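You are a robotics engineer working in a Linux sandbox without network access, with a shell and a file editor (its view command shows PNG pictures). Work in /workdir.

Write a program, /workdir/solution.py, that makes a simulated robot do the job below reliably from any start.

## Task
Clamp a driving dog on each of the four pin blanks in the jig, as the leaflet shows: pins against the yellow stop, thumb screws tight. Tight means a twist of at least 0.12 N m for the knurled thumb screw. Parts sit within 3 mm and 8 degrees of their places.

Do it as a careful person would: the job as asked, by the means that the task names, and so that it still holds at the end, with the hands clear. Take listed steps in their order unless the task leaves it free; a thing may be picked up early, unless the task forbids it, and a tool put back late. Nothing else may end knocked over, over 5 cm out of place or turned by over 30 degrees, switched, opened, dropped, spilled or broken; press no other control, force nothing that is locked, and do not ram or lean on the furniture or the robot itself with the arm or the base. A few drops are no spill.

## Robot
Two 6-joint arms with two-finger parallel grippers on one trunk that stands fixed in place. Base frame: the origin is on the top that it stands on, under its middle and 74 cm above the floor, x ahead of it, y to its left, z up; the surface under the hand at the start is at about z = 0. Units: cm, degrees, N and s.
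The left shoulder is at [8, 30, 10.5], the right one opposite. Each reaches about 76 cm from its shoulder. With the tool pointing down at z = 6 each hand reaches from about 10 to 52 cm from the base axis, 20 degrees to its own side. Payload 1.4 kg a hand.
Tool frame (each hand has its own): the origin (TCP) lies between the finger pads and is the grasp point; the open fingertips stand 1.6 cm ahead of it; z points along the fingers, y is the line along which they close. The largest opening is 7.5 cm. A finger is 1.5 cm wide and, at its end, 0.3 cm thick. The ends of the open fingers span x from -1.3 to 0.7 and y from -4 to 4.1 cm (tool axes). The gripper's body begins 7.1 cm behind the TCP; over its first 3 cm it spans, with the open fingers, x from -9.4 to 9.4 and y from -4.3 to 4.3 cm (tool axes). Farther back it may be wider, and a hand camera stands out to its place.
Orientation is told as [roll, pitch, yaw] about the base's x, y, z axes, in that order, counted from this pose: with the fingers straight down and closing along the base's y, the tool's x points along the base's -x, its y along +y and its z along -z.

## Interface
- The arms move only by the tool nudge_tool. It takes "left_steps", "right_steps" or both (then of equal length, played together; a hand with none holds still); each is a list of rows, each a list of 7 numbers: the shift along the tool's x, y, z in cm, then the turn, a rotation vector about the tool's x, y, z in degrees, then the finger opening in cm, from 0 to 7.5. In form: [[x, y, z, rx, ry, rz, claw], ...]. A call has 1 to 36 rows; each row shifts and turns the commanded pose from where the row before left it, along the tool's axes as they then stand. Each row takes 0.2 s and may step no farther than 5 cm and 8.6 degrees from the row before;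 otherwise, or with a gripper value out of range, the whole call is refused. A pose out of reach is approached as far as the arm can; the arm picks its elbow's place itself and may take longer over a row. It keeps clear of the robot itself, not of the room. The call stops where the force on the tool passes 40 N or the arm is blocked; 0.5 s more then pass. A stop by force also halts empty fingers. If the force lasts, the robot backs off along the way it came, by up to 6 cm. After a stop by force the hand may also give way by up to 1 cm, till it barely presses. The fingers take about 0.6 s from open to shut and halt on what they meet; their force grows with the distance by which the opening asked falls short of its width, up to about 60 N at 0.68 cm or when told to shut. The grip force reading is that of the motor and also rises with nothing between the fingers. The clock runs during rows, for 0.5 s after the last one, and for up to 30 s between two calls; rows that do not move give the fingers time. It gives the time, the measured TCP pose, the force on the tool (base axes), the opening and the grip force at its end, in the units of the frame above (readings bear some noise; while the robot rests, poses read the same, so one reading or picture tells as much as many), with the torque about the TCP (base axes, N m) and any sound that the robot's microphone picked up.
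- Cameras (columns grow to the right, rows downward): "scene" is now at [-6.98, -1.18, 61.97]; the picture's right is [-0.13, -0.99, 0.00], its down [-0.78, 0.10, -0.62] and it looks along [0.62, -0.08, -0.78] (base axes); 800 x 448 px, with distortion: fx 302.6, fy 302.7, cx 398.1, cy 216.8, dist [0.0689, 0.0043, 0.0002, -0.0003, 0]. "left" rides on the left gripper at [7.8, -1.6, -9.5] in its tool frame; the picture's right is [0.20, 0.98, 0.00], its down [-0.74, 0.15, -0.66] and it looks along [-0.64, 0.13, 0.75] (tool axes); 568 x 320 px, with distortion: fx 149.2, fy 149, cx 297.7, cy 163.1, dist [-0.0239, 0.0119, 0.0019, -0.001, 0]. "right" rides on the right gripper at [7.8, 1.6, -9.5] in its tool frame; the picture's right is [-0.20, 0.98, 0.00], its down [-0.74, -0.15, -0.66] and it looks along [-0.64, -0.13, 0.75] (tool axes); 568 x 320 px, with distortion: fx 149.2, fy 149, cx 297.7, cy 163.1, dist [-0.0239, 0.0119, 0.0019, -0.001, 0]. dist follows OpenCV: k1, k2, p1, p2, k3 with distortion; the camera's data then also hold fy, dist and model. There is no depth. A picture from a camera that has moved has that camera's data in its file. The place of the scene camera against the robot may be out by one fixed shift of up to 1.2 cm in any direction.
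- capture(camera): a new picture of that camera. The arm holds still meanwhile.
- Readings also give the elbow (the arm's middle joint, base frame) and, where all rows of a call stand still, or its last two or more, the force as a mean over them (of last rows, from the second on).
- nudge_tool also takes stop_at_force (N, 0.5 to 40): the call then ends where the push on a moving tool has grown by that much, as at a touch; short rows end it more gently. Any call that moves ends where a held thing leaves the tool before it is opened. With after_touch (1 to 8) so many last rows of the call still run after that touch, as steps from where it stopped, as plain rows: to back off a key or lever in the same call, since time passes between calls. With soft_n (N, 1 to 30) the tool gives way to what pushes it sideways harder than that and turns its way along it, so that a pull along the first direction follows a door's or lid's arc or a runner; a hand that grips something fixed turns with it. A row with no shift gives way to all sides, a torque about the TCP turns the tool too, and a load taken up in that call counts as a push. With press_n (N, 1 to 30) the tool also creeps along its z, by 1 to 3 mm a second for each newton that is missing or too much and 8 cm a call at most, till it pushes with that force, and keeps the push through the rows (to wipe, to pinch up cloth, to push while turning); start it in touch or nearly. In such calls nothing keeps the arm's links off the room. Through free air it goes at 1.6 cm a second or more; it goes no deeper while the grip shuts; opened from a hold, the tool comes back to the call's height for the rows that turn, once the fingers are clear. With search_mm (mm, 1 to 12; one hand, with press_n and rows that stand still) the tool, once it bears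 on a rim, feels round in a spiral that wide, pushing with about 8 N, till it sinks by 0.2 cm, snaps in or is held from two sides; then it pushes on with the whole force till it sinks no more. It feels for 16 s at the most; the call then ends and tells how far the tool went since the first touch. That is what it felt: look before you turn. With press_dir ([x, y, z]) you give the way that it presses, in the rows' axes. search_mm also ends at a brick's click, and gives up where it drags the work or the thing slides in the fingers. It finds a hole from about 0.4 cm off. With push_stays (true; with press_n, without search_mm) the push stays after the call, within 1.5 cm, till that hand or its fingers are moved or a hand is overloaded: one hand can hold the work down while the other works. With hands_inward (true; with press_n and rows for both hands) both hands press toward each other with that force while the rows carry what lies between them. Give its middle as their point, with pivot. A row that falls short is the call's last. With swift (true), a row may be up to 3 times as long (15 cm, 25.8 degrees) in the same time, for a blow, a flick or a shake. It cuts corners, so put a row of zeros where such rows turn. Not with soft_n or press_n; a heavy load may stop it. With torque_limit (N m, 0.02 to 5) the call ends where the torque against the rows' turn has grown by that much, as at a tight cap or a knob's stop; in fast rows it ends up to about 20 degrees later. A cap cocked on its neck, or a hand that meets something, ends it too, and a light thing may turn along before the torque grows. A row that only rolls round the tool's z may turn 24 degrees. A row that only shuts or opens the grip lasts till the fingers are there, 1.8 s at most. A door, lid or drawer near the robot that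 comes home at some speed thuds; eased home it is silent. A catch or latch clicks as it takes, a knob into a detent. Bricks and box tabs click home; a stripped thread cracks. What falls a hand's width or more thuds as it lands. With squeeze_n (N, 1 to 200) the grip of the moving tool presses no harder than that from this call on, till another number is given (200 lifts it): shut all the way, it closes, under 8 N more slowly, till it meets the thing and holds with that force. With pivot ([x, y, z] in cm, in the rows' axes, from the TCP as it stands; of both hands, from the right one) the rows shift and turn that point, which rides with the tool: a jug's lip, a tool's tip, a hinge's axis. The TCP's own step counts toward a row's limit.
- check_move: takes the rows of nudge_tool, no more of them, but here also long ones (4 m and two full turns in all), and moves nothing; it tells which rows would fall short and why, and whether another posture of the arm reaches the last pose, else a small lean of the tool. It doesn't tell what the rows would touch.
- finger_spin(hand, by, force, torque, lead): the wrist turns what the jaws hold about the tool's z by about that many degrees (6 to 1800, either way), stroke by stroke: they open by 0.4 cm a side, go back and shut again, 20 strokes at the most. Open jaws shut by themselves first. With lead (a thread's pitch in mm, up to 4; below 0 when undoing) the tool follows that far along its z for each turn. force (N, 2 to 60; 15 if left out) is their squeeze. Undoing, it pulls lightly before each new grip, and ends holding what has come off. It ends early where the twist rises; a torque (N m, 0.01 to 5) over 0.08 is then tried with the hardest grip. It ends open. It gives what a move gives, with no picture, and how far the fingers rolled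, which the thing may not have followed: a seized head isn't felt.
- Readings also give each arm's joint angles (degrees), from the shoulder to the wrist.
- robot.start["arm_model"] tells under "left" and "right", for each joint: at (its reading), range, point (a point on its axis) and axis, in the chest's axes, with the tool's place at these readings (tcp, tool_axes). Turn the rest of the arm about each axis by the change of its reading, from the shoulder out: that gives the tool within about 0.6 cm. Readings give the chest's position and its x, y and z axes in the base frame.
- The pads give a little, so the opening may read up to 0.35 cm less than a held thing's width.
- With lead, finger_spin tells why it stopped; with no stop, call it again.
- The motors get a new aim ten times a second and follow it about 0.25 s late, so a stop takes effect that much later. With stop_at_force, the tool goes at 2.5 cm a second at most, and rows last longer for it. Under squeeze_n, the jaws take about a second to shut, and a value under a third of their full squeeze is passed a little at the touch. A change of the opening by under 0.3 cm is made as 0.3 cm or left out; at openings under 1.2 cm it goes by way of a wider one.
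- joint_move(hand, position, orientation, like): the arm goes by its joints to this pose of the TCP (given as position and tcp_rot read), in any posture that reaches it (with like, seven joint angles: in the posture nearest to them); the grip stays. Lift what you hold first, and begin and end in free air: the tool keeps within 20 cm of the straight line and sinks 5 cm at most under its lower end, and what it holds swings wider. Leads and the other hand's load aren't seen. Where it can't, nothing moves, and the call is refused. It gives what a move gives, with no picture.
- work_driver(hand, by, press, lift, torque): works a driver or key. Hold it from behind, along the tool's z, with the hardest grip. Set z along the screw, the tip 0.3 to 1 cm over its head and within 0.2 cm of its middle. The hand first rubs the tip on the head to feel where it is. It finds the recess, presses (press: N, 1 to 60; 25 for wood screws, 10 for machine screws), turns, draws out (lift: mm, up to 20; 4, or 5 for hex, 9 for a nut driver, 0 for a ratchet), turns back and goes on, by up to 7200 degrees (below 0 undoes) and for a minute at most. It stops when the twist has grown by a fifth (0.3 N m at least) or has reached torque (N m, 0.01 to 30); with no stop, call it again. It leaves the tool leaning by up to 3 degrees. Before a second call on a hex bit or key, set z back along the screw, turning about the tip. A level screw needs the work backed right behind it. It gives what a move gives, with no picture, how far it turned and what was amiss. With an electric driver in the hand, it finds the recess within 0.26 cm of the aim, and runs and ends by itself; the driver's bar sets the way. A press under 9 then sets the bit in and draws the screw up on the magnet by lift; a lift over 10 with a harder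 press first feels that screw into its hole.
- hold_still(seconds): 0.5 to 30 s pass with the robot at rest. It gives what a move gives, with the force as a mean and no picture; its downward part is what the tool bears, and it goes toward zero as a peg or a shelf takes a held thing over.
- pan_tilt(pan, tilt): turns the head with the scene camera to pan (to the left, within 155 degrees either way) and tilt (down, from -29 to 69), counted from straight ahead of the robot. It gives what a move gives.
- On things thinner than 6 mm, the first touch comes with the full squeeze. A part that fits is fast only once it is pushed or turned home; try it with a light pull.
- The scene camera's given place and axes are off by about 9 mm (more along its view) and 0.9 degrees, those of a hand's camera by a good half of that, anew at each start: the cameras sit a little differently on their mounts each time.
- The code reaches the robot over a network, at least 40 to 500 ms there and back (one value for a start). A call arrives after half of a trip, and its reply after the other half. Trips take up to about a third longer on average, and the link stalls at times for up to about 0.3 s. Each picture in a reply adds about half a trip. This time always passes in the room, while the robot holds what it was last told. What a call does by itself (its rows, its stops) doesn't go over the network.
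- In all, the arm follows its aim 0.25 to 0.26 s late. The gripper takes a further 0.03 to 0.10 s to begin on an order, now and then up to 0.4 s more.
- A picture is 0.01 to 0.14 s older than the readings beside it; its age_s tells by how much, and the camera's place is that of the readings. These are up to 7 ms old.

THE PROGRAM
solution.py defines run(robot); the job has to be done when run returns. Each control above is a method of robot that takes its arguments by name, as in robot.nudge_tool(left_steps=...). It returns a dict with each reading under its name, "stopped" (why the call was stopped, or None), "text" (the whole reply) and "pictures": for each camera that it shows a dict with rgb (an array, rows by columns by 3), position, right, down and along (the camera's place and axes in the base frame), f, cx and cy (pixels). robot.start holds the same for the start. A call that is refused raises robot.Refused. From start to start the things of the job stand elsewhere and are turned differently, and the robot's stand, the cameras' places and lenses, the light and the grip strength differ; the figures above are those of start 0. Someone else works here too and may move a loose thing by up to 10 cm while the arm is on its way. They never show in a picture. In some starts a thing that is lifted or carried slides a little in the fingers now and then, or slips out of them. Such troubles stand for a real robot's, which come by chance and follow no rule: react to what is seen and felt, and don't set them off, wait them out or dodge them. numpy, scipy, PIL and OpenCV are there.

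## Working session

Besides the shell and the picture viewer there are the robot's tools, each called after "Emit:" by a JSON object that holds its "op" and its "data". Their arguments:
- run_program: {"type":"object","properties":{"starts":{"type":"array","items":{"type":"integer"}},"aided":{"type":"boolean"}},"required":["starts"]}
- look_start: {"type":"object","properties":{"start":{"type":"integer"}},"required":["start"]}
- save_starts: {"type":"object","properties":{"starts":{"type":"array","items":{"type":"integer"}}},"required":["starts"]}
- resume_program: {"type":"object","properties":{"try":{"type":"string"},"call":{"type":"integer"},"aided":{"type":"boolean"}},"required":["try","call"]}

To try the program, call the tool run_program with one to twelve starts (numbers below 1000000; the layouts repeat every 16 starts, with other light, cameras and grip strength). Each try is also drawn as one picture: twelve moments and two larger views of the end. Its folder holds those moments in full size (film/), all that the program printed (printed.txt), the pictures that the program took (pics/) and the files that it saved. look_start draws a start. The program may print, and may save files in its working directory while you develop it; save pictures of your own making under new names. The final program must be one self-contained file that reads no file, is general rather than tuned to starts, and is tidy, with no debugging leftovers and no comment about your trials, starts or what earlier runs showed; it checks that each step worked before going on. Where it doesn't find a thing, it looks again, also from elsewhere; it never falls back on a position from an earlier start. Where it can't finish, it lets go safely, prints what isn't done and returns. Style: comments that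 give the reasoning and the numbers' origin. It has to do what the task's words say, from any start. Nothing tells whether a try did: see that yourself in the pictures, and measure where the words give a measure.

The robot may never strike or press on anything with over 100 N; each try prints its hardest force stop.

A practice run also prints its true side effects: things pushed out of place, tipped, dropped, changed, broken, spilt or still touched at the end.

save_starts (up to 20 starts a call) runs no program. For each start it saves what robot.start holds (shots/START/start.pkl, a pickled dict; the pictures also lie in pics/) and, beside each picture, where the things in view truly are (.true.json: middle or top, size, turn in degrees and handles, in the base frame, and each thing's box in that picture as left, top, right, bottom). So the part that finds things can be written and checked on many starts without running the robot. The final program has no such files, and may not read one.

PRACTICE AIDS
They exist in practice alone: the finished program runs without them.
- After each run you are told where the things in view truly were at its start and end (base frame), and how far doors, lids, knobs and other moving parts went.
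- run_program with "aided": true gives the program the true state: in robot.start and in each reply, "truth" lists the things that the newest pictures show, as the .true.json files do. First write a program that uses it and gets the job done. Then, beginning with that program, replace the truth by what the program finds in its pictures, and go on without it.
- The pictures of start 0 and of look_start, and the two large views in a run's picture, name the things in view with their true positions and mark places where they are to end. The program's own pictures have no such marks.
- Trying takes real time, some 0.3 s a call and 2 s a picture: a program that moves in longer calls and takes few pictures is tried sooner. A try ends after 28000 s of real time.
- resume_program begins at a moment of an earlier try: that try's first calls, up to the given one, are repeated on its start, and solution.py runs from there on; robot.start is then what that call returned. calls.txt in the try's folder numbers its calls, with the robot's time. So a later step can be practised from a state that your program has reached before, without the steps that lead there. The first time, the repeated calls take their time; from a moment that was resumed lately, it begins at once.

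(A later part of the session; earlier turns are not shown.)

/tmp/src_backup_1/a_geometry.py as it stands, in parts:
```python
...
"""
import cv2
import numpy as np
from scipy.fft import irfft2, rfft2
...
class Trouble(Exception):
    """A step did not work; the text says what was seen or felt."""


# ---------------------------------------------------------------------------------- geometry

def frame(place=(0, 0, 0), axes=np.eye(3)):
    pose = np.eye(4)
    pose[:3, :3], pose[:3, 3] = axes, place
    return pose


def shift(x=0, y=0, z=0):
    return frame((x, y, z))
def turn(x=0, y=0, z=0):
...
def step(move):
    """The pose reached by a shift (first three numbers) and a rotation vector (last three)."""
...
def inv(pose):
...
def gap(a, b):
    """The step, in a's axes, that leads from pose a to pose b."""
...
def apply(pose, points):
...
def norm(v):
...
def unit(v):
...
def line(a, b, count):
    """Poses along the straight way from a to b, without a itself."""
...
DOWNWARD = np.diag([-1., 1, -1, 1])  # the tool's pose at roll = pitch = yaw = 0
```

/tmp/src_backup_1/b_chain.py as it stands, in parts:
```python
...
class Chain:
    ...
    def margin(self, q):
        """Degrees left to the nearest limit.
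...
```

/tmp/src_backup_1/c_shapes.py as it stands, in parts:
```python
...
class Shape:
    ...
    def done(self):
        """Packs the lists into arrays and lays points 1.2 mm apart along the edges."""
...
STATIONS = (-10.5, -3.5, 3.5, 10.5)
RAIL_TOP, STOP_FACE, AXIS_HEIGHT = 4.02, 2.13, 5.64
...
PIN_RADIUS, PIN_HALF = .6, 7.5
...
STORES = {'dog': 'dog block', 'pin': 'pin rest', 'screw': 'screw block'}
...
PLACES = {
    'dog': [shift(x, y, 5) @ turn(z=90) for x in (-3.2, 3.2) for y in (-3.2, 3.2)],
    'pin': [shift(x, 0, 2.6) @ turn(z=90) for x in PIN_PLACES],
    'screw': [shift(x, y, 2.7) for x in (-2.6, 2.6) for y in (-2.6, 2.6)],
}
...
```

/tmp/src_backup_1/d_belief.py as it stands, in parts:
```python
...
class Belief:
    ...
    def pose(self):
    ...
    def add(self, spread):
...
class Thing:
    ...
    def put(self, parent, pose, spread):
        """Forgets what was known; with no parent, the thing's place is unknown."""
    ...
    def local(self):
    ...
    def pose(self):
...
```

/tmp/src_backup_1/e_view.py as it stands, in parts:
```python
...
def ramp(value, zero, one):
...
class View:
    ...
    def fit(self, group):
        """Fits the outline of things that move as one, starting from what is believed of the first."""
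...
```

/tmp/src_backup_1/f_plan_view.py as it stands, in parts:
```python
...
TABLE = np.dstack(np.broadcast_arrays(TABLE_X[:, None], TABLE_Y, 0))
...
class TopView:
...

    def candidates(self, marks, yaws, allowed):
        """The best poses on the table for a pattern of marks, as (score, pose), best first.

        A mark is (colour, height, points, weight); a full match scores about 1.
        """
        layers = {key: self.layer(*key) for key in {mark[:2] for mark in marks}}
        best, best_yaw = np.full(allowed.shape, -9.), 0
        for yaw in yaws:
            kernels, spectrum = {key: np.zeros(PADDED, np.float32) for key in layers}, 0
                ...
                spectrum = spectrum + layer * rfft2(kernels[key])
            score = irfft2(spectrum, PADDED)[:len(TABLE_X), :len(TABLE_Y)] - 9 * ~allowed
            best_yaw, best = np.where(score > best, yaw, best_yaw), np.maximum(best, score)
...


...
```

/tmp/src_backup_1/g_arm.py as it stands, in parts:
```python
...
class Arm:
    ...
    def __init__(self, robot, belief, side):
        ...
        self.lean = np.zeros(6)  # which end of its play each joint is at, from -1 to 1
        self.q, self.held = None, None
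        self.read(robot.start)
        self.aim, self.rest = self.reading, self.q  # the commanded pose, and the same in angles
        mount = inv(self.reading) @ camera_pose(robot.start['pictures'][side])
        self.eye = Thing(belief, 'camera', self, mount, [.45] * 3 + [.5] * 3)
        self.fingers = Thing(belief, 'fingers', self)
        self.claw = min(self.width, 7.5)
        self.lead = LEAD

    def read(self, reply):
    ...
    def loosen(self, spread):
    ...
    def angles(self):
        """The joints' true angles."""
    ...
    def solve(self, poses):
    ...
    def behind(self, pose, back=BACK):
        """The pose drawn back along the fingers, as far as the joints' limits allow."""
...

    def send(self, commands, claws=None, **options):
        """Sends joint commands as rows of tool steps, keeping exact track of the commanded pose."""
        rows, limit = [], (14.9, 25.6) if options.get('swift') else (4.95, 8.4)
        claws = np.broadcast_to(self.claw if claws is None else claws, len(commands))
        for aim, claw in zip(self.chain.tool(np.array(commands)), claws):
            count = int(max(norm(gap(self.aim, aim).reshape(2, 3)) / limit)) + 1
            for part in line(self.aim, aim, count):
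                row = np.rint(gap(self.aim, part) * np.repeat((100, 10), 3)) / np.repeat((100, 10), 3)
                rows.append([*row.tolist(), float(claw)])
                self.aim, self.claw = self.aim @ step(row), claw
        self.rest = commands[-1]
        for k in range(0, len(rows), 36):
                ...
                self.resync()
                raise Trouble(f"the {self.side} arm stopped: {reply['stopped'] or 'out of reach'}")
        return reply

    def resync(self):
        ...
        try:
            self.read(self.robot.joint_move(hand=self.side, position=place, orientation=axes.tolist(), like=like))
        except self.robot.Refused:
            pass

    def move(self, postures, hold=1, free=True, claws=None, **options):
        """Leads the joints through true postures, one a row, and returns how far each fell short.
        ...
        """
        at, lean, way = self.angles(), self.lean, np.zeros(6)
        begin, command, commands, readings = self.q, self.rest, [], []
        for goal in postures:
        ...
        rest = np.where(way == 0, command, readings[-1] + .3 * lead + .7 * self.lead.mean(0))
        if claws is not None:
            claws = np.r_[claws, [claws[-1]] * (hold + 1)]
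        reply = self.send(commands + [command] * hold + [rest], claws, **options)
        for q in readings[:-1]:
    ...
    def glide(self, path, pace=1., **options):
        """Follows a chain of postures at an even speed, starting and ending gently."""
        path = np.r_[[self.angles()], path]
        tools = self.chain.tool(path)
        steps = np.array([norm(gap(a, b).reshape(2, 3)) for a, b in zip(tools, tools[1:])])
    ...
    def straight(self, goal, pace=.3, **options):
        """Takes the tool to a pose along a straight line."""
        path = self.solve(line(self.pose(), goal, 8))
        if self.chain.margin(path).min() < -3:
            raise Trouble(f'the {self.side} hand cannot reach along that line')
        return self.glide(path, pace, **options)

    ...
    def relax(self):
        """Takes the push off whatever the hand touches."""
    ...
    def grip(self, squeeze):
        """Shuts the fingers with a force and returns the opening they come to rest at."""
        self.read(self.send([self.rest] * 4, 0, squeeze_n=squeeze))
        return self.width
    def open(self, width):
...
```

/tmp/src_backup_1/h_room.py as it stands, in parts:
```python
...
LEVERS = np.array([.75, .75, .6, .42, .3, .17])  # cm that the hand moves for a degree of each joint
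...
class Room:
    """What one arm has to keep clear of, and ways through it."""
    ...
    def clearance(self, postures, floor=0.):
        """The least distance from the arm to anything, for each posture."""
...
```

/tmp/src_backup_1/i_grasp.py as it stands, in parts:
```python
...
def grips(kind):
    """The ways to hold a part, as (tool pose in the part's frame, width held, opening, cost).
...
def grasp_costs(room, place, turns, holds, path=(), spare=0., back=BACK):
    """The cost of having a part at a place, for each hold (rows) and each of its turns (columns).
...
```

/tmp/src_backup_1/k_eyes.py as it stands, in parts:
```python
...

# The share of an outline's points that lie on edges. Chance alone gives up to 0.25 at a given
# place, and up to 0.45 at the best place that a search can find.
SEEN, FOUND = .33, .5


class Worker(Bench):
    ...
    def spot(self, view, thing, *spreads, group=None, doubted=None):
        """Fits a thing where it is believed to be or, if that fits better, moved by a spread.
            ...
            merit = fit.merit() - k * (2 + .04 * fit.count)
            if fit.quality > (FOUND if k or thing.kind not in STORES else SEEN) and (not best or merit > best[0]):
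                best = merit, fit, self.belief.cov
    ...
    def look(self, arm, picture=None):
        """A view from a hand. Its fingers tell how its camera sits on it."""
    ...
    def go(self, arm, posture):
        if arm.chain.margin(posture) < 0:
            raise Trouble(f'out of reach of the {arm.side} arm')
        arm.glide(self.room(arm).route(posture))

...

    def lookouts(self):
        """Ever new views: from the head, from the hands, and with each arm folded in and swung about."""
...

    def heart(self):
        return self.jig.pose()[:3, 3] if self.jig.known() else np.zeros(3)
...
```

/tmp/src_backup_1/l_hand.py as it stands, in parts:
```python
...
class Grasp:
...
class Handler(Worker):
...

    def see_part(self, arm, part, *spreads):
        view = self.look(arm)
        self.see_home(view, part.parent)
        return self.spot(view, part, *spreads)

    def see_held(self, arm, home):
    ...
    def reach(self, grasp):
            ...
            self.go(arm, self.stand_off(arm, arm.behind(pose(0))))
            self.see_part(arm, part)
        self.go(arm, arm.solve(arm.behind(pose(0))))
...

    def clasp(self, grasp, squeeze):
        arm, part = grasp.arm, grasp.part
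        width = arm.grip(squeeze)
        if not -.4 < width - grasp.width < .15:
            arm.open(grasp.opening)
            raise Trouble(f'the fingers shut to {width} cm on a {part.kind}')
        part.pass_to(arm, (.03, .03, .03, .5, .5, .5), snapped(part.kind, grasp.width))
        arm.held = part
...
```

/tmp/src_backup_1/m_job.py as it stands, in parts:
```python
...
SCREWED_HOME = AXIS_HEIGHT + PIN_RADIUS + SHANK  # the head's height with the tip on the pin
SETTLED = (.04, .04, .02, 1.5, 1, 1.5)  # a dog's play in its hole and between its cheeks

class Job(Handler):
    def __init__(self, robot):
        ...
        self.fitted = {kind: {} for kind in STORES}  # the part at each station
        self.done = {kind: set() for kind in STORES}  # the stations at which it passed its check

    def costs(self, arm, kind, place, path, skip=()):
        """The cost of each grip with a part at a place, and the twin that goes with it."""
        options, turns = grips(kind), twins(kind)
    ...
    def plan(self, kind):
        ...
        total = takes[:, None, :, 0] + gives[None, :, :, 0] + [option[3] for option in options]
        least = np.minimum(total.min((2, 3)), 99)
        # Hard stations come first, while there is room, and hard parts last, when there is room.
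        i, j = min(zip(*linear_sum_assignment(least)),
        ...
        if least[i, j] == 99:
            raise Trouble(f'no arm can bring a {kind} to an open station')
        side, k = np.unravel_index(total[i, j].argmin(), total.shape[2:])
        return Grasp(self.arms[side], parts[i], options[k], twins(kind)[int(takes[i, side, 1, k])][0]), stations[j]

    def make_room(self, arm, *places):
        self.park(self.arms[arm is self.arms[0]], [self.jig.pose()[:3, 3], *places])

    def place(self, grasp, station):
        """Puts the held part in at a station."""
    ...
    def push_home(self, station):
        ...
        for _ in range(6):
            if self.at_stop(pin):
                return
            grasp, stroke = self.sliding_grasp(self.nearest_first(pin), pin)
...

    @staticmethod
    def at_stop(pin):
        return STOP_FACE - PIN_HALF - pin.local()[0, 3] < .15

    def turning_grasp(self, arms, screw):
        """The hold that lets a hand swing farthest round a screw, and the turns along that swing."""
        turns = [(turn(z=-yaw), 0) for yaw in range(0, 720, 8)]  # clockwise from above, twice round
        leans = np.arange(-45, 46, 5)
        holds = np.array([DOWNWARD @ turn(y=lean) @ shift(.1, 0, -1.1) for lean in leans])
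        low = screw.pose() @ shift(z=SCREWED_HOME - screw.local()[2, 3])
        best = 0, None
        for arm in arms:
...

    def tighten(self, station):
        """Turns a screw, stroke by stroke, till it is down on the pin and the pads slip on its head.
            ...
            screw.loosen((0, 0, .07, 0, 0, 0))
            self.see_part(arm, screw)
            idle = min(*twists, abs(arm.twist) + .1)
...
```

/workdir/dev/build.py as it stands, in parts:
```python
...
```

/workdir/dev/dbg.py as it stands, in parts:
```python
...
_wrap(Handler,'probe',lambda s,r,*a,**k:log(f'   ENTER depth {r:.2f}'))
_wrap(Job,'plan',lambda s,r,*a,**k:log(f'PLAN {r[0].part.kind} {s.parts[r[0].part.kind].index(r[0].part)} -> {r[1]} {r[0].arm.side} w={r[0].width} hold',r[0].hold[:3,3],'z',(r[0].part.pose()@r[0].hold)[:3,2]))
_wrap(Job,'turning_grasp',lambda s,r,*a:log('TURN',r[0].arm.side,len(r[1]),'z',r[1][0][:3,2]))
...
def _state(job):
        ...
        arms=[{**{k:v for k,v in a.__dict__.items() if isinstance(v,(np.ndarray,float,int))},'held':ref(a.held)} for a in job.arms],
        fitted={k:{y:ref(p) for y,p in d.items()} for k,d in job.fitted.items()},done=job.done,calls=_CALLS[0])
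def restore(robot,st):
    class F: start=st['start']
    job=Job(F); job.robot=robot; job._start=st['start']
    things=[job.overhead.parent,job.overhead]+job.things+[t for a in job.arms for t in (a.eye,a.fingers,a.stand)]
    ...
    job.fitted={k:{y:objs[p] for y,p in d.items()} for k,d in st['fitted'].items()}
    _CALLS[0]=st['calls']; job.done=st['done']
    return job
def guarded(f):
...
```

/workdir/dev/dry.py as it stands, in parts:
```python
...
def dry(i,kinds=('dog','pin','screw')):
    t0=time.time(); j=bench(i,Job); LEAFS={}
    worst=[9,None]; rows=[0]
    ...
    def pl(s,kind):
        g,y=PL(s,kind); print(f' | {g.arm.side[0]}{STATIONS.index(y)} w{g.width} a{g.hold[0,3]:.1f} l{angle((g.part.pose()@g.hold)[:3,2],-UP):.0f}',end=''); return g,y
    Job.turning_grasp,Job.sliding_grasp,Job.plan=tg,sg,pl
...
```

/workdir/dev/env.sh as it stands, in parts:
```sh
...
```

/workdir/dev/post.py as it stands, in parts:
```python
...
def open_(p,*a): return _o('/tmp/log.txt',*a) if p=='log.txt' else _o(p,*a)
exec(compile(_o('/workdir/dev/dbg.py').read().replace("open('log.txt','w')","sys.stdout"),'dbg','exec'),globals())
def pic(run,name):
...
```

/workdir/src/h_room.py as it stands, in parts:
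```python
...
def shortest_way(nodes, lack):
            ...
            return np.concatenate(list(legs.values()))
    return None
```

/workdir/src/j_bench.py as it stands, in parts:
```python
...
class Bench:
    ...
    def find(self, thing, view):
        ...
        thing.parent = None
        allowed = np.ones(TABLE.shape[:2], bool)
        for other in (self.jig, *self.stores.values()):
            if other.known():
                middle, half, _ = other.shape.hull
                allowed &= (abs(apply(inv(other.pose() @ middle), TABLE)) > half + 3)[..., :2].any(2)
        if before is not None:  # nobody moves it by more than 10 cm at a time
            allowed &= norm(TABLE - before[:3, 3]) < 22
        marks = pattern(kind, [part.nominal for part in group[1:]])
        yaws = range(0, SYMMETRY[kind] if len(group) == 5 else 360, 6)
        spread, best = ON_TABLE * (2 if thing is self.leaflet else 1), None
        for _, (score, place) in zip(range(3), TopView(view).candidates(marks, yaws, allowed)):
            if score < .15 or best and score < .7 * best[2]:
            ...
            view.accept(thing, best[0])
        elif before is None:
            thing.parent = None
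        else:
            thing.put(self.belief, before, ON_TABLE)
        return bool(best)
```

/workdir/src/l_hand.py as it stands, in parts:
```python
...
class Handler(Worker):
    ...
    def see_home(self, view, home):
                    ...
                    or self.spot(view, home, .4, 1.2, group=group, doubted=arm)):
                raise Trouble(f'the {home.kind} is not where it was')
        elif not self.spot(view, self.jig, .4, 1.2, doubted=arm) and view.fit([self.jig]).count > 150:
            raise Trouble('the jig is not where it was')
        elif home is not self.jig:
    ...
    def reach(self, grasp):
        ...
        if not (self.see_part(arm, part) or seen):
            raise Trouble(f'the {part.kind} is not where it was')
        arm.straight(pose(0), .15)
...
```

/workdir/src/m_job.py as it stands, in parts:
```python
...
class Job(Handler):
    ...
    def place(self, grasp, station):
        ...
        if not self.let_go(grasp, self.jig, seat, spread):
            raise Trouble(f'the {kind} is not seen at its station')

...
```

```bash
cd /workdir && . dev/env.sh && cd dev && (timeout 560 python dry.py 15 > /tmp/d15.txt 2>&1 &  timeout 560 python dry.py 2 14 > /tmp/d2.txt 2>&1; wait); cat /tmp/d15.txt /tmp/d2.txt | cut -c1-420
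```

```text
layout 15 leaflet True
   dog | r3 w1.38 a-0.0 l30 | r2 w1.38 a-0.0 l15 | r0 w1.38 a-0.0 l7 | r1 w1.38 a-0.0 l7
   pin | l0 w1.2 a-0.6 l37 slidel2.4/20 slidel2.4/20 | l1 w1.2 a0.4 l47 slidel2.4/20 slidel2.4/20 | l2 w1.2 a0.3 l57 slidel2.4/22 slidel2.4/22
   TROUBLE no arm can bring a pin to an open station ['dry', 'fit_next', 'pl', 'plan']
   worst [np.float64(0.22), ['glide', 'straight', 'insert', 'place'], 'right', [[30.0, 45.0, 53.0, 56.0, 105.0, 27.0], [30.0, 44.0, 59.0, 51.0, 105.0, 27.0]], 0] rows 1009 time 47
layout 2 leaflet True
   dog | r3 w1.38 a0.0 l30 | r2 w1.38 a0.0 l15 | r1 w1.38 a0.0 l7 | r0 w1.38 a0.0 l0
   pin | r0 w1.2 a1.2 l55 slider2.4/20 slider2.4/20 | r1 w1.2 a1.2 l64 slider2.4/20 slider2.4/20 | l2 w1.2 a6.9 l56 slidel2.4/22 slidel2.4/22 | l3 w1.2 a7.0 l60 slidel2.4/27 slidel2.4/27
   screw | l0 w2.18 a-0.3 l15 turnl19/15 | l1 w2.18 a-0.4 l22 turnl14/20 | r2 w2.18 a-0.4 l23 turnr17/20 | r3 w2.18 a-0.5 l30 turnr13/35
   worst [np.float64(0.23), ['glide', 'straight', 'insert', 'place'], 'right', [[30.0, 45.0, 53.0, 56.0, 105.0, 27.0], [30.0, 44.0, 59.0, 50.0, 105.0, 27.0]], 0] rows 2345 time 61
layout 14 leaflet False
   dog | r3 w1.38 a-0.0 l30 | r2 w1.38 a-0.0 l15 | r0 w1.38 a-0.0 l8 | r1 w1.38 a-0.0 l8
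   pin | l1 w1.2 a-0.2 l46 slidel2.4/20 slidel2.4/20 | l0 w1.2 a-0.2 l52 slidel2.4/20 slidel2.4/20 | l2 w1.2 a-0.2 l59 slidel2.4/22 slidel2.4/22 | l3 w1.2 a6.4 l55 slidel2.4/27 slidel2.4/27
   screw | r0 w2.18 a-0.1 l15 turnr25/5 | r1 w2.18 a-0.2 l22 turnr25/5 | r2 w2.18 a-0.2 l22 turnr16/20 | r3 w2.18 a-0.2 l30 turnr13/35
   worst [np.float64(0.23), ['glide', 'straight', 'insert', 'place'], 'right', [[30.0, 45.0, 53.0, 56.0, 105.0, 27.0], [30.0, 44.0, 59.0, 51.0, 105.0, 27.0]], 0] rows 2489 time 56
```

```bash
cd /workdir && . dev/env.sh && cd dev && cat > /tmp/t1.py <<'E'
from layouts import *
for L in (15,0,2,14):
    j=bench(L,Job)
    rest=j.stores['pin']; print('layout',L,'rest',rest.pose()[:2,3].round(1),np.degrees(np.arctan2(*rest.pose()[1::-1,0])).round(1))
    pins=sorted(j.parts['pin'],key=lambda p:p.pose()[0,3])
    for p in pins[:3]: p.parent=None
    p=pins[3]; nom=rest.nominal.copy()
    for arm in j.arms:
        d=unit((arm.chain.base-rest.pose()[:3,3])*(1,1,0))
        out=[]
        for pull in (0,1,2,3,4):
            rest.nominal=frame(d*pull)@nom
            c,_=j.costs(arm,'pin',p.pose(),[shift(z=2.5)@p.pose()],[p])
            c=c+[o[3] for o in grips('pin')]
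            out.append((int(np.isfinite(c).sum()),round(float(c.min()),1)))
        rest.nominal=nom
        print('  ',arm.side,'dist',norm((p.pose()[:3,3]-arm.chain.base)[:2]).round(1),out)
E
python /tmp/t1.py
```

```text
layout 15 rest [74.9 13.6] 169.1
   left dist 77.1 [(0, inf), (0, inf), (0, inf), (1, 15.7), (13, 5.5)]
   right dist 86.2 [(0, inf), (0, inf), (0, inf), (0, inf), (0, inf)]
layout 0 rest [74.2  6.7] 32.0
   left dist 76.2 [(3, 15.4), (3, 15.1), (5, 14.7), (5, 14.4), (6, 7.0)]
   right dist 83.7 [(0, inf), (0, inf), (0, inf), (0, inf), (0, inf)]
layout 2 rest [74.5  3.5] 31.4
   left dist 77.4 [(4, 15.9), (4, 15.5), (4, 15.2), (6, 14.7), (6, 14.5)]
   right dist 82.5 [(0, inf), (0, inf), (0, inf), (0, inf), (0, inf)]
layout 14 rest [73.8 11.1] 19.3
   left dist 75.6 [(6, 14.4), (7, 14.0), (9, 7.4), (12, 5.7), (18, 5.1)]
   right dist 85.4 [(0, inf), (0, inf), (0, inf), (0, inf), (0, inf)]
```

```bash
cd /workdir && . dev/env.sh && rm -rf /tmp/src_backup_2 && cp -r src /tmp/src_backup_2 && cat > /tmp/e1.py <<'E'
from edit import sub
sub('a_geometry.py','''    """A step did not work; the text says what was seen or felt."""
''','''    """A step did not work; the text says what was seen or felt."""


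class Stopped(Trouble):
    """The robot did not carry a move through."""


class Missing(Trouble):
    def __init__(self, thing):
        super().__init__(f'the {thing.kind} is not seen where it should be')
        self.thing = thing
''')
sub('g_arm.py','''raise Trouble(f"the {self.side} arm stopped: {reply['stopped'] or 'out of reach'}")''',
 '''raise Stopped(f"{self.side} arm: {reply['stopped'] or 'out of reach'}")''')
sub('g_arm.py','''        self.held = None
        if self.claw != width:
            self.read(self.send([self.rest] * 2, width))
''','''        self.held = None
        for _ in range(2):
            if self.claw != width or abs(self.width - width) > .5:
                # While a push bends the wrist by 3 degrees, the robot calls its pose out of reach.
                with suppress(Stopped):
                    self.read(self.send([self.rest] * 2, width))
''')
sub('g_arm.py','''        try:
            self.read(self.robot.joint_move(hand=self.side, position=place, orientation=axes.tolist(), like=like))
        except self.robot.Refused:
            pass
''','''        with suppress(self.robot.Refused):
            self.read(self.robot.joint_move(hand=self.side, position=place, orientation=axes.tolist(), like=like))
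''')
sub('a_geometry.py','import cv2\n','from contextlib import suppress\n\nimport cv2\n')
# thresholds
sub('k_eyes.py','''# The share of an outline's points that lie on edges. Chance alone gives up to 0.25 at a given
# place, and up to 0.45 at the best place that a search can find.
SEEN, FOUND = .33, .5''','''# The share of an outline's points that lie on edges. Chance alone gives up to 0.25 at a given
# place, and up to 0.45 at the best place that a search can find. A store that has been moved
# still matches in part where it was, so it must do somewhat better than a small part.
SEEN, STILL_THERE, FOUND = .33, .4, .5''')
sub('k_eyes.py','''            if fit.quality > (FOUND if k or thing.kind not in STORES else SEEN) and (not best or merit > best[0]):''',
'''            needed = FOUND if k else SEEN if thing.kind in STORES else STILL_THERE
            if fit.quality > needed and (not best or merit > best[0]):''')
# find with a soft prior
sub('f_plan_view.py','''    def candidates(self, marks, yaws, allowed):''','''    def candidates(self, marks, yaws, doubt):''')
sub('f_plan_view.py','''        A mark is (colour, height, points, weight); a full match scores about 1.
''','''        A mark is (colour, height, points, weight); a full match scores about 1. What is taken
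        off for an unlikely place is in doubt, and for an unlikely turn in yaws, as (yaw, doubt).
''')
sub('f_plan_view.py','np.full(allowed.shape, -9.), 0\n        for yaw in yaws:','np.full(doubt.shape, -9.), 0\n        for yaw, odd in yaws:')
sub('f_plan_view.py',' - 9 * ~allowed',' - doubt - odd')
sub('j_bench.py','''        allowed = np.ones(TABLE.shape[:2], bool)
''','''        doubt, yaws = np.zeros(TABLE.shape[:2]), [(yaw, 0) for yaw in range(0, SYMMETRY[kind], 6)]
''')
sub('j_bench.py','''                allowed &= (abs(apply(inv(other.pose() @ middle), TABLE)) > half + 3)[..., :2].any(2)
        if before is not None:  # nobody moves it by more than 10 cm at a time
            allowed &= norm(TABLE - before[:3, 3]) < 22
''','''                doubt += 9 * (abs(apply(inv(other.pose() @ middle), TABLE)) < half + 3)[..., :2].all(2)
        if before is not None:  # it is moved by 10 cm at most, and its last parts don't tell its turn
            doubt += .15 * ramp(norm(TABLE - before[:3, 3]), 12, 25)
            heading = gap(np.eye(4), before)[5]
            yaws = [(heading + yaw, min(abs(yaw) / 300, .1)) for yaw in range(-180, 180, 6)]
''')
sub('j_bench.py','''        yaws = range(0, SYMMETRY[kind] if len(group) == 5 else 360, 6)
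        spread, best = ON_TABLE * (2 if thing is self.leaflet else 1), None
''','''        spread, best = ON_TABLE * (1 if thing is self.jig or len(group) == 5 else 2), None
''')
sub('j_bench.py','candidates(marks, yaws, allowed)','candidates(marks, yaws, doubt)')
sub('j_bench.py','''        elif before is None:
            thing.parent = None
        else:
            thing.put(self.belief, before, ON_TABLE)
''','''        elif before is None:
            thing.parent = None
        else:
            thing.put(self.belief, before, ON_TABLE)
''')
sub('l_hand.py',"raise Trouble(f'the {home.kind} is not where it was')","raise Missing(home)")
sub('l_hand.py',"raise Trouble('the jig is not where it was')","raise Missing(self.jig)")
sub('l_hand.py',"raise Trouble(f'the {part.kind} is not where it was')","raise Missing(part)")
sub('m_job.py',"raise Trouble(f'the {kind} is not seen at its station')","raise Missing(part)")
E
python /tmp/e1.py; grep -n "find" runs/023_start3/log.txt | head; grep -h "q=" runs/023_start*/log.txt | grep -v fingers | awk '{k=$1; if($2=="block"||$2=="rest")k=$1$2; for(i=1;i<=NF;i++) if($i~/^q=/){q=substr($i,3)}; n[k]++; if(q<0.5)l5[k]++; if(q<0.4)l4[k]++; if($0~/NOT SEEN/)ns[k]++} END{for(k in n)print k,n[k],l5[k]+0,l4[k]+0,ns[k]+0}'
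```

```text
6:   find jig True [ 24.29 -37.2 ] 0.2
7:   find leaflet True [ 48.3  -47.83] -90.9
8:   find dog block True [ 26.37 -63.07] 107.2
9:   find pin rest True [20.02 -7.03] 82.9
10:   find screw block True [  3.4  -56.65] 81.4
screwblock 6 0 0 0
pinrest 41 2 0 2
pin 177 27 5 3
dogblock 60 0 0 0
jig 320 0 0 0
screw 47 7 0 0
dog 212 6 0 0
```

```bash
cd /workdir && grep -rhi "torque\|twist" runs/*/printed.txt runs/*/log.txt 2>/dev/null | sed 's/[0-9.]\+/N/g' | cut -c1-220 | sort | uniq -c | sort -rn | head; grep -rh "STOPPED" runs/*/log.txt | sed 's/[0-9.]\+/N/g' | cut -c1-200 | sort | uniq -c | sort -rn | head
```

```text
      3 STOPPED stopped in row N (right hand): the force on the tool passed its limit at N N (the readings are from after the stop); the commanded pose is now the measured one
      2 STOPPED stopped in row N (right hand): the held thing left the tool; the commanded pose is now the measured one
```

```bash
cd /workdir && . dev/env.sh && cat > /tmp/e2.py <<'E'
from edit import sub
sub('g_arm.py','''        at, lean, way = self.angles(), self.lean, np.zeros(6)
''','''        self.check(postures)
        at, lean, way = self.angles(), self.lean, np.zeros(6)
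''')
sub('g_arm.py','''    def move(self, postures, hold=1, free=True, claws=None, **options):''','''    def check(self, postures):
        if self.chain.margin(np.array(postures)).min() < -5:
            raise Trouble(f'that is out of reach of the {self.side} arm')

    def move(self, postures, hold=1, free=True, **options):''')
sub('g_arm.py','''        if claws is not None:
            claws = np.r_[claws, [claws[-1]] * (hold + 1)]
        reply = self.send(commands + [command] * hold + [rest], claws, **options)''','''        reply = self.send(commands + [command] * hold + [rest], **options)''')
sub('g_arm.py','''    def send(self, commands, claws=None, **options):
        """Sends joint commands as rows of tool steps, keeping exact track of the commanded pose."""
        rows, limit = [], (14.9, 25.6) if options.get('swift') else (4.95, 8.4)
        claws = np.broadcast_to(self.claw if claws is None else claws, len(commands))
        for aim, claw in zip(self.chain.tool(np.array(commands)), claws):
            count = int(max(norm(gap(self.aim, aim).reshape(2, 3)) / limit)) + 1
''','''    def send(self, commands, **options):
        """Sends joint commands as rows of tool steps, keeping exact track of the commanded pose."""
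        rows = []
        for aim in self.chain.tool(np.array(commands)):
            count = int(max(norm(gap(self.aim, aim).reshape(2, 3)) / (4.95, 8.4))) + 1
''')
sub('g_arm.py','''                rows.append([*row.tolist(), float(claw)])
                self.aim, self.claw = self.aim @ step(row), claw
''','''                rows.append([*row.tolist(), float(self.claw)])
                self.aim = self.aim @ step(row)
''')
sub('g_arm.py','''        self.read(self.send([self.rest] * 4, 0, squeeze_n=squeeze))''','''        self.claw = 0
        self.read(self.send([self.rest] * 4, squeeze_n=squeeze))''')
sub('g_arm.py','''                # While a push bends the wrist by 3 degrees, the robot calls its pose out of reach.
                with suppress(Stopped):
                    self.read(self.send([self.rest] * 2, width))''','''                self.claw = width
                # While a push bends the wrist by 3 degrees, the robot calls its pose out of reach.
                with suppress(Stopped):
                    self.read(self.send([self.rest] * 2))''')
sub('g_arm.py','''        path = np.r_[[self.angles()], path]
''','''        self.check(path)
        path = np.r_[[self.angles()], path]
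''')
sub('g_arm.py','''        path = self.solve(line(self.pose(), goal, 8))
        if self.chain.margin(path).min() < -3:
            raise Trouble(f'the {self.side} hand cannot reach along that line')
        return self.glide(path, pace, **options)''','''        return self.glide(self.solve(line(self.pose(), goal, 8)), pace, **options)''')
sub('k_eyes.py','''        if arm.chain.margin(posture) < 0:
            raise Trouble(f'out of reach of the {arm.side} arm')
''','''        arm.check(posture)
''')
sub('k_eyes.py','''    def heart(self):''','''    def close_views(self, point, count=3):
        """Views of a spot from 8 cm beyond the fingers, each from another side."""
        yaws = np.repeat(np.arange(0, 360, 20), 6)
        leans = np.tile(np.arange(-60, 41, 20), 18)
        poses = np.array([frame(point) @ turn(z=yaw) @ turn(y=lean) @ DOWNWARD @ shift(z=-8)
                          for yaw, lean in zip(yaws, leans)])
        for arm in sorted(self.arms, key=lambda arm: norm(arm.chain.base - point)):
            postures = arm.solve(poses)
            fine = arm.chain.margin(postures) > 5
            fine[fine] = self.room(arm, alone=True).clearance(postures[fine]) > 2
            while fine.any() and count:
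                self.make_room(arm, point)
                effort = norm((postures - arm.angles()) * LEVERS) + abs(leans)
                best = np.where(fine, effort, np.inf).argmin()
                self.go(arm, postures[best])
                yield self.look(arm)
                fine &= np.cos(np.radians(yaws - yaws[best])) < .55
                count -= 1

    def heart(self):''')
sub('k_eyes.py','''    def lookouts(self):''','''    def make_room(self, arm, *places):
        self.park(self.arms[arm is self.arms[0]], [self.heart(), *places])

    def lookouts(self):''')
sub('m_job.py','''    def make_room(self, arm, *places):
        self.park(self.arms[arm is self.arms[0]], [self.jig.pose()[:3, 3], *places])

''','')
sub('l_hand.py','''    def see_part(self, arm, part, *spreads):
        view = self.look(arm)
        self.see_home(view, part.parent)
        return self.spot(view, part, *spreads)
''','''    def see_part(self, view, part, *spreads):
        if part.kind not in STORES:
            self.see_home(view, part)
            return True
        self.see_home(view, part.parent)
        return self.spot(view, part, *spreads)
''')
sub('l_hand.py','self.see_part(arm, part)','self.see_part(self.look(arm), part)',0)
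sub('m_job.py','self.see_part(arm, screw)','self.see_part(self.look(arm), screw)',0)
sub('l_hand.py','''    def clasp(self, grasp, squeeze):
        arm, part = grasp.arm, grasp.part
        width = arm.grip(squeeze)
        if not -.4 < width - grasp.width < .15:
            arm.open(grasp.opening)
            raise Trouble(f'the fingers shut to {width} cm on a {part.kind}')
        part.pass_to''','''    @staticmethod
    def squeeze(grasp, force):
        width = grasp.arm.grip(force)
        if not -.4 < width - grasp.width < .15:
            grasp.arm.open(grasp.opening)
            raise Trouble(f'the fingers shut to {width} cm on the {grasp.part.kind}')

    def clasp(self, grasp, force):
        arm, part = grasp.arm, grasp.part
        self.squeeze(grasp, force)
        part.pass_to''')
s=open('/workdir/src/m_job.py').read()
s=s[:s.index('    def tighten(self, station):')]
s+='''    def stroke(self, grasp, swing):
        """Turns a screw through one swing and comes back. Returns the twist felt, or inf at a stop."""
        arm = grasp.arm
        sinking = np.array([shift(z=-PITCH * k * SWING_STEP / 360) for k in range(len(swing))])
        path = arm.solve(grasp.part.pose() @ sinking @ swing)
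        self.squeeze(grasp, 30)
        try:
            arm.move(path[1:], free=False, torque_limit=.22)
            twist = arm.twist
        except Stopped as stop:
            if 'torque' not in str(stop) and 'held thing' not in str(stop):
                raise
            twist = np.inf
        arm.open(grasp.opening)
        arm.move(path[norm(path - arm.angles()).argmin()::-1])
        return twist

    def tighten(self, station):
        """Turns a screw, stroke by stroke, till it is down on the pin and twice turns hard.

        The pads pass on 0.013 N m for each newton of squeeze, so 30 N gives up to 0.4 N m. The
        running thread takes under 0.05 N m; a stroke ends at 0.22, nearly twice what is asked for.
        """
        screw, pin = self.fitted['screw'][station], self.fitted['pin'][station]
        grasp, swing = self.turning_grasp(self.nearest_first(screw), screw)
        arm = grasp.arm
        self.make_room(arm, screw.pose()[:3, 3])
        self.reach(grasp)
        pin.loosen((.1, 0, 0, 0, 0, 0))
        self.see_part(self.look(arm), pin, (.5, 0, 0, 0, 0, 0))
        if self.short_of_stop(pin) > .25:
            self.done['pin'].discard(station)
            raise Trouble('a pin has come away from the stop')
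        twists, firm = [], 0
        for _ in range(int(12 * 360 / SWING_STEP / len(swing))):  # it takes six turns
            twists.append(self.stroke(grasp, swing))
            screw.loosen((0, 0, .07, 0, 0, 0))
            self.see_part(self.look(arm), screw)
            idle = min(*twists, abs(arm.twist) + .1)
            firm = firm + 1 if twists[-1] > idle + .18 else 0
            if firm == 2:
                break
        arm.straight(arm.behind(arm.pose()))
        self.see_part(self.look(arm), screw)
        if firm < 2 or screw.local()[2, 3] > SCREWED_HOME + .2:
            raise Trouble('the screw is not tight on its pin')

    def draw_closer(self):
        """Drags the pin rest toward the nearer arm and turns its pins that way.

        3 cm and 20 degrees stay well within the 5 cm and 30 degrees that count as out of place.
        """
        rest = self.stores['pin']
        arm = min(self.arms, key=lambda arm: norm(arm.chain.base - rest.pose()[:3, 3]))
        x, y = unit(apply(inv(rest.pose()), arm.chain.base)[:2])
        drag = shift(3 * x, 3 * y) @ turn(z=np.clip(np.degrees(np.arctan(-x / y)), -20, 20))
        leans = np.arange(-60, 61, 10)
        holds = np.array([DOWNWARD @ turn(y=lean) @ shift(.1, 0, -.9) for lean in leans])
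        # It is held by the top of a rail, high enough to clear the crosspieces.
        turns = [(shift(along, side * 4.215, 2) @ turn(z=yaw), 0)
                 for along in (-6.3, -4.2, -2.1, 0, 2.1, 4.2, 6.3) for side in (-1, 1) for yaw in (0, 180)]
        room = Room(self, arm, 3, [rest], alone=True)
        cost = (leans[:, None] / 35) ** 2 + sum(
            grasp_costs(room, place, turns, holds, spare=.8) for place in (rest.pose(), rest.pose() @ drag))
        k, j = np.unravel_index(cost.argmin(), cost.shape)
        if not np.isfinite(cost[k, j]):
            raise Trouble('the pin rest is out of reach')
        grasp = Grasp(arm, rest, (holds[k], 1.57, 3), turns[j][0])
        self.make_room(arm, rest.pose()[:3, 3])
        self.reach(grasp)
        goal, self.drawn = rest.pose() @ drag, True
        self.squeeze(grasp, 35)
        arm.straight(goal @ grasp.hold, .15, free=False)
        arm.relax()
        self.let_go(grasp, self.belief, rest.local() @ drag, ON_TABLE / 2)

    def fetch(self, kind):
        errand = self.plan(kind)
        if not errand and kind == 'pin' and not self.drawn:
            self.draw_closer()
            errand = self.plan(kind)
        if not errand:
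            raise Trouble(f'no arm can bring a {kind} to an open station')
        self.errand = grasp, station = errand
        self.make_room(grasp.arm, grasp.part.pose()[:3, 3], apply(self.jig.pose(), (-5, station, 0)))
        self.take(grasp)

    def fit_next(self, kind):
        """Does what is left to do for one part: fetching it, placing it, driving it home."""
        if self.fitted[kind].keys() == self.done[kind]:
            if not any(arm.held for arm in self.arms):
                self.fetch(kind)
            self.place(*self.errand)
        station = min(self.fitted[kind].keys() - self.done[kind])
        if kind == 'pin':
            self.push_home(station)
        if kind == 'screw':
            self.tighten(station)
        self.done[kind].add(station)


'''
open('/workdir/src/m_job.py','w').write(s)
sub('m_job.py','''            raise Trouble(f'no arm can bring a {kind} to an open station')
        side, k''','''            return None
        side, k''')
sub('m_job.py','''        least = np.minimum(total.min((2, 3)), 99)
''','''        total += self.failures * self.dice.uniform(0, 2, total.shape)  # so that a retry goes another way
        least = np.minimum(total.min((2, 3)), 99)
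''')
sub('m_job.py','''which it passed its check
''','''which it passed its check
        self.errand, self.drawn = None, False
        self.failures, self.dice = 0, np.random.default_rng(0)
''')
sub('m_job.py','''            if self.at_stop(pin):
''','''            if self.short_of_stop(pin) < .15:
''')
sub('m_job.py','''    def at_stop(pin):
        return STOP_FACE - PIN_HALF - pin.local()[0, 3] < .15''','''    def short_of_stop(pin):
        return STOP_FACE - PIN_HALF - pin.local()[0, 3]''')
sub('m_job.py','''SETTLED = ''','''PITCH, SWING_STEP = .1, 8  # cm a turn; degrees a row
SETTLED = ''')
sub('m_job.py','range(0, 720, 8)]','range(0, 720, SWING_STEP)]')
E
python /tmp/e2.py
cat > src/n_run.py <<'E'
# ------------------------------------------------------------------------ when a step fails

STORE_DEPTHS = {'dog': 2.4, 'screw': 1.3}  # how deep a part stands in its block


class Supervisor(Job):
    """Works through the leaflet's steps and mends what goes wrong."""

    def station_of(self, part):
        return next((y for y, fitted in self.fitted[part.kind].items() if fitted is part), None)

    def lose(self, part):
        """Strikes a part off wherever it was. Its last place is kept as a hint."""
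        station = self.station_of(part)
        self.fitted[part.kind].pop(station, None)
        self.done[part.kind].discard(station)
        part.put(None, part.pose(), 0)

    def back_off(self, arm):
        """Gets a hand out of the work: upward with a part that it carries, else open and backward."""
        part = arm.held
        if part and self.station_of(part) is not None:  # a pin that was being slid stays in its dog
            part.put(self.jig, *self.lying(part, self.station_of(part)))
        elif part and arm.width < .5:
            self.lose(part)
        elif part:
            if self.room(arm).clearance(arm.angles()[None])[0] < 1:
                arm.straight(shift(z=LIFTS[part.kind]) @ arm.pose(), .2)
            return
        arm.open(arm.claw or max(arm.width + 1.1, 2.3))
        if self.room(arm).clearance(arm.angles()[None], 3)[0] < 2:
            arm.straight(arm.behind(arm.pose()))

    def put_back(self, grasp):
        part, kind = grasp.part, grasp.part.kind
        store, seat = self.stores[kind], PLACES[kind][self.parts[kind].index(part)]
        if kind == 'pin':
            self.lay(grasp, store, seat)
        else:
            self.insert(grasp, store, seat, STORE_DEPTHS[kind])
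        if not self.let_go(grasp, store, seat, IN_STORE[kind]):
            raise Missing(part)

    def set_down(self, arm):
        """Lowers a held part to whatever lies under it, and lets go."""
        path = arm.solve(line(arm.pose(), shift(z=-arm.pose()[2, 3]) @ arm.pose(), 100))
        free = np.cumprod((arm.chain.margin(path) > 0) & (self.room(arm).clearance(np.nan_to_num(path)) > .1))
        if free.any():
            arm.glide(path[:free.sum()], .3, free=False)
        self.lose(arm.held)
        arm.open(arm.width + 1.1)

    def recover(self, trouble):
        for arm in self.arms:
            self.back_off(arm)
            arm.loosen(.3)
        thing = getattr(trouble, 'thing', None)
        if thing and thing.kind not in STORES:
            self.seek([thing])
        elif thing and not any(self.see_part(view, thing, SLIPPED / 3) for view in self.close_views(thing.pose()[:3, 3])):
            self.lose(thing)
        if self.failures > 1 and any(arm.held for arm in self.arms):  # a fresh grasp may do better
            self.put_back(self.errand[0])

    def work(self):
        self.survey()
        trouble = None
        for _ in range(40):  # twelve parts, and room for retries
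            kinds = [kind for kind in STORES if len(self.done[kind]) < len(STATIONS)]
            if not kinds or self.failures > 6:
                break
            try:
                if trouble:
                    self.recover(trouble)
                self.fit_next(kinds[0])
                trouble, self.failures = None, 0
            except Trouble as error:
                print(f'Trouble with a {kinds[0]}: {error}')
                trouble, self.failures = error, self.failures + 1

    def finish(self):
        """Leaves the hands empty and clear of the work."""
        for arm in self.arms:
            with suppress(Trouble):
                self.back_off(arm)
                if arm.held:
                    self.put_back(self.errand[0])
            with suppress(Trouble):
                if arm.held:
                    self.set_down(arm)
                self.back_off(arm)
                self.park(arm, [self.heart()])


def run(robot):
    job = Supervisor(robot)
    try:
        job.work()
    except Trouble as trouble:
        print(f'Cannot begin: {trouble}')
    job.finish()
    steps = {'dog': 'dogs seated', 'pin': 'pins against the stop', 'screw': 'screws tight'}
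    counts = ', '.join(f'{len(job.done[kind])} of {len(STATIONS)} {text}' for kind, text in steps.items())
    print('Done:' if all(len(done) == len(STATIONS) for done in job.done.values()) else 'NOT done; only', counts)
E
cat > dev/x8.py <<'E'
def _fit_next(s,kind):
    name=f'{kind}{len(s.done[kind])}'+(f'_{s.failures}' if s.failures else '')+'.pkl'
    save(s,name)
_wrap(Job,'fit_next',before=_fit_next)
def _rec(s,t):
    log('RECOVER',t,[f.name for f in traceback.extract_tb(t.__traceback__) if f.name!='g'][1:]); save(s,f'trouble{_CALLS[0]}.pkl')
_wrap(Supervisor,'recover',before=_rec)
_wrap(Job,'stroke',lambda s,r,*a:log('   STROKE',r))
_init=Supervisor.__init__
def _i(s,robot): _init(s,robot); s._start=robot.start
Supervisor.__init__=_i
run=guarded(run)
E
python - <<'E'
from edit import sub
D='/workdir/dev/dbg.py'
sub(D,"""_wrap(Job,'plan',lambda s,r,*a,**k:log(""","""_wrap(Job,'plan',lambda s,r,*a,**k:r and log(""")
sub(D,"done=job.done,calls=_CALLS[0])","done=job.done,calls=_CALLS[0],drawn=job.drawn,failures=job.failures,\n        errand=job.errand and (ref(job.errand[0].arm),ref(job.errand[0].part),{k:v for k,v in job.errand[0].__dict__.items() if k not in('arm','part')},job.errand[1]))")
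sub(D,"job=Job(F); job.robot=robot","job=Supervisor(F); job.robot=robot")
sub(D,"job.done=st['done']\n","job.done=st['done']; job.drawn=st.get('drawn',False); job.failures=st.get('failures',0)\n    if st.get('errand'):\n        a,p,d,y=st['errand']; g=Grasp.__new__(Grasp); g.__dict__.update(d,arm=objs[a],part=objs[p]); job.errand=g,y\n")
D='/workdir/dev/dry.py'
sub(D,"g,y=PL(s,kind); print(","r=PL(s,kind)\n        if not r: print(' NOPLAN',end=''); return r\n        g,y=r; print(")
sub(D,"j=bench(i,Job)","j=bench(i,Supervisor)")
sub(D,"            print()\n","            print()\n        j.finish()\n")
E
cat dev/lib.py | head -20; python dev/build.py; cd dev; timeout 500 python dry.py 15 | cut -c1-420
```

```text
"""dev helper: load the src modules into one namespace"""
import glob, os, sys, pickle, json, time
os.environ.setdefault('OPENBLAS_NUM_THREADS','1')
for _f in sorted(glob.glob('/workdir/src/[a-y]_*.py')):
    exec(compile(open(_f).read(),_f,'exec'),globals())
np.set_printoptions(precision=2,suppress=True,linewidth=200)
def start_of(i): return pickle.load(open(f'/workdir/shots/{i}/start.pkl','rb'))
def truth_of(i):
    out={}
    for c in ('scene','left','right'):
        for t in json.load(open(f'/workdir/shots/{i}/pics/000_{c}.true.json'))['things']: out[(t['name'],*t['centre'])]=t
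    return list(out.values())
def tile(ims,cols,out='/tmp/a.jpg'):
    h=max(i.shape[0] for i in ims); w=max(i.shape[1] for i in ims)
    ims=[np.pad(i,((0,h-i.shape[0]),(0,w-i.shape[1]),(0,0))) for i in ims]
    while len(ims)%cols: ims.append(np.zeros_like(ims[0]))
    cv2.imwrite(out,np.vstack([np.hstack(ims[r:r+cols]) for r in range(0,len(ims),cols)]),[1,90])
layout 15 leaflet True
   dog | r3 w1.38 a-0.0 l30 | r2 w1.38 a-0.0 l15 | r0 w1.38 a-0.0 l7 | r1 w1.38 a-0.0 l7
   pin | l0 w1.2 a-0.6 l37 slidel2.4/20 slidel2.4/20 | l1 w1.2 a0.4 l47 slidel2.4/20 slidel2.4/20 | l2 w1.2 a0.3 l57 slidel2.4/22 slidel2.4/22 NOPLAN | l3 w1.2 a0.2 l59 slidel2.4/27 slidel2.4/27
   screw | r0 w2.18 a-0.2 l15 turnr25/5 | r1 w2.18 a-0.2 l22 turnr25/5 | r2 w2.18 a-0.3 l22 turnr16/20 | r3 w2.18 a-0.4 l30 turnr13/35
   worst [np.float64(-0.7), ['glide', 'straight', 'draw_closer', 'fetch'], 'left', [[10.0, 54.0, 61.0, 15.0, 90.0, -0.0], [16.0, 46.0, 74.0, 12.0, 109.0, 17.0]], 7] rows 2631 time 78
```

```bash
cd /workdir && . dev/env.sh && python dev/build.py dev/dbg.py dev/x8.py && python -m pyflakes solution.py 2>/dev/null | head; python -c "import ast;ast.parse(open('solution.py').read())"
```

```text
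(no output)
```

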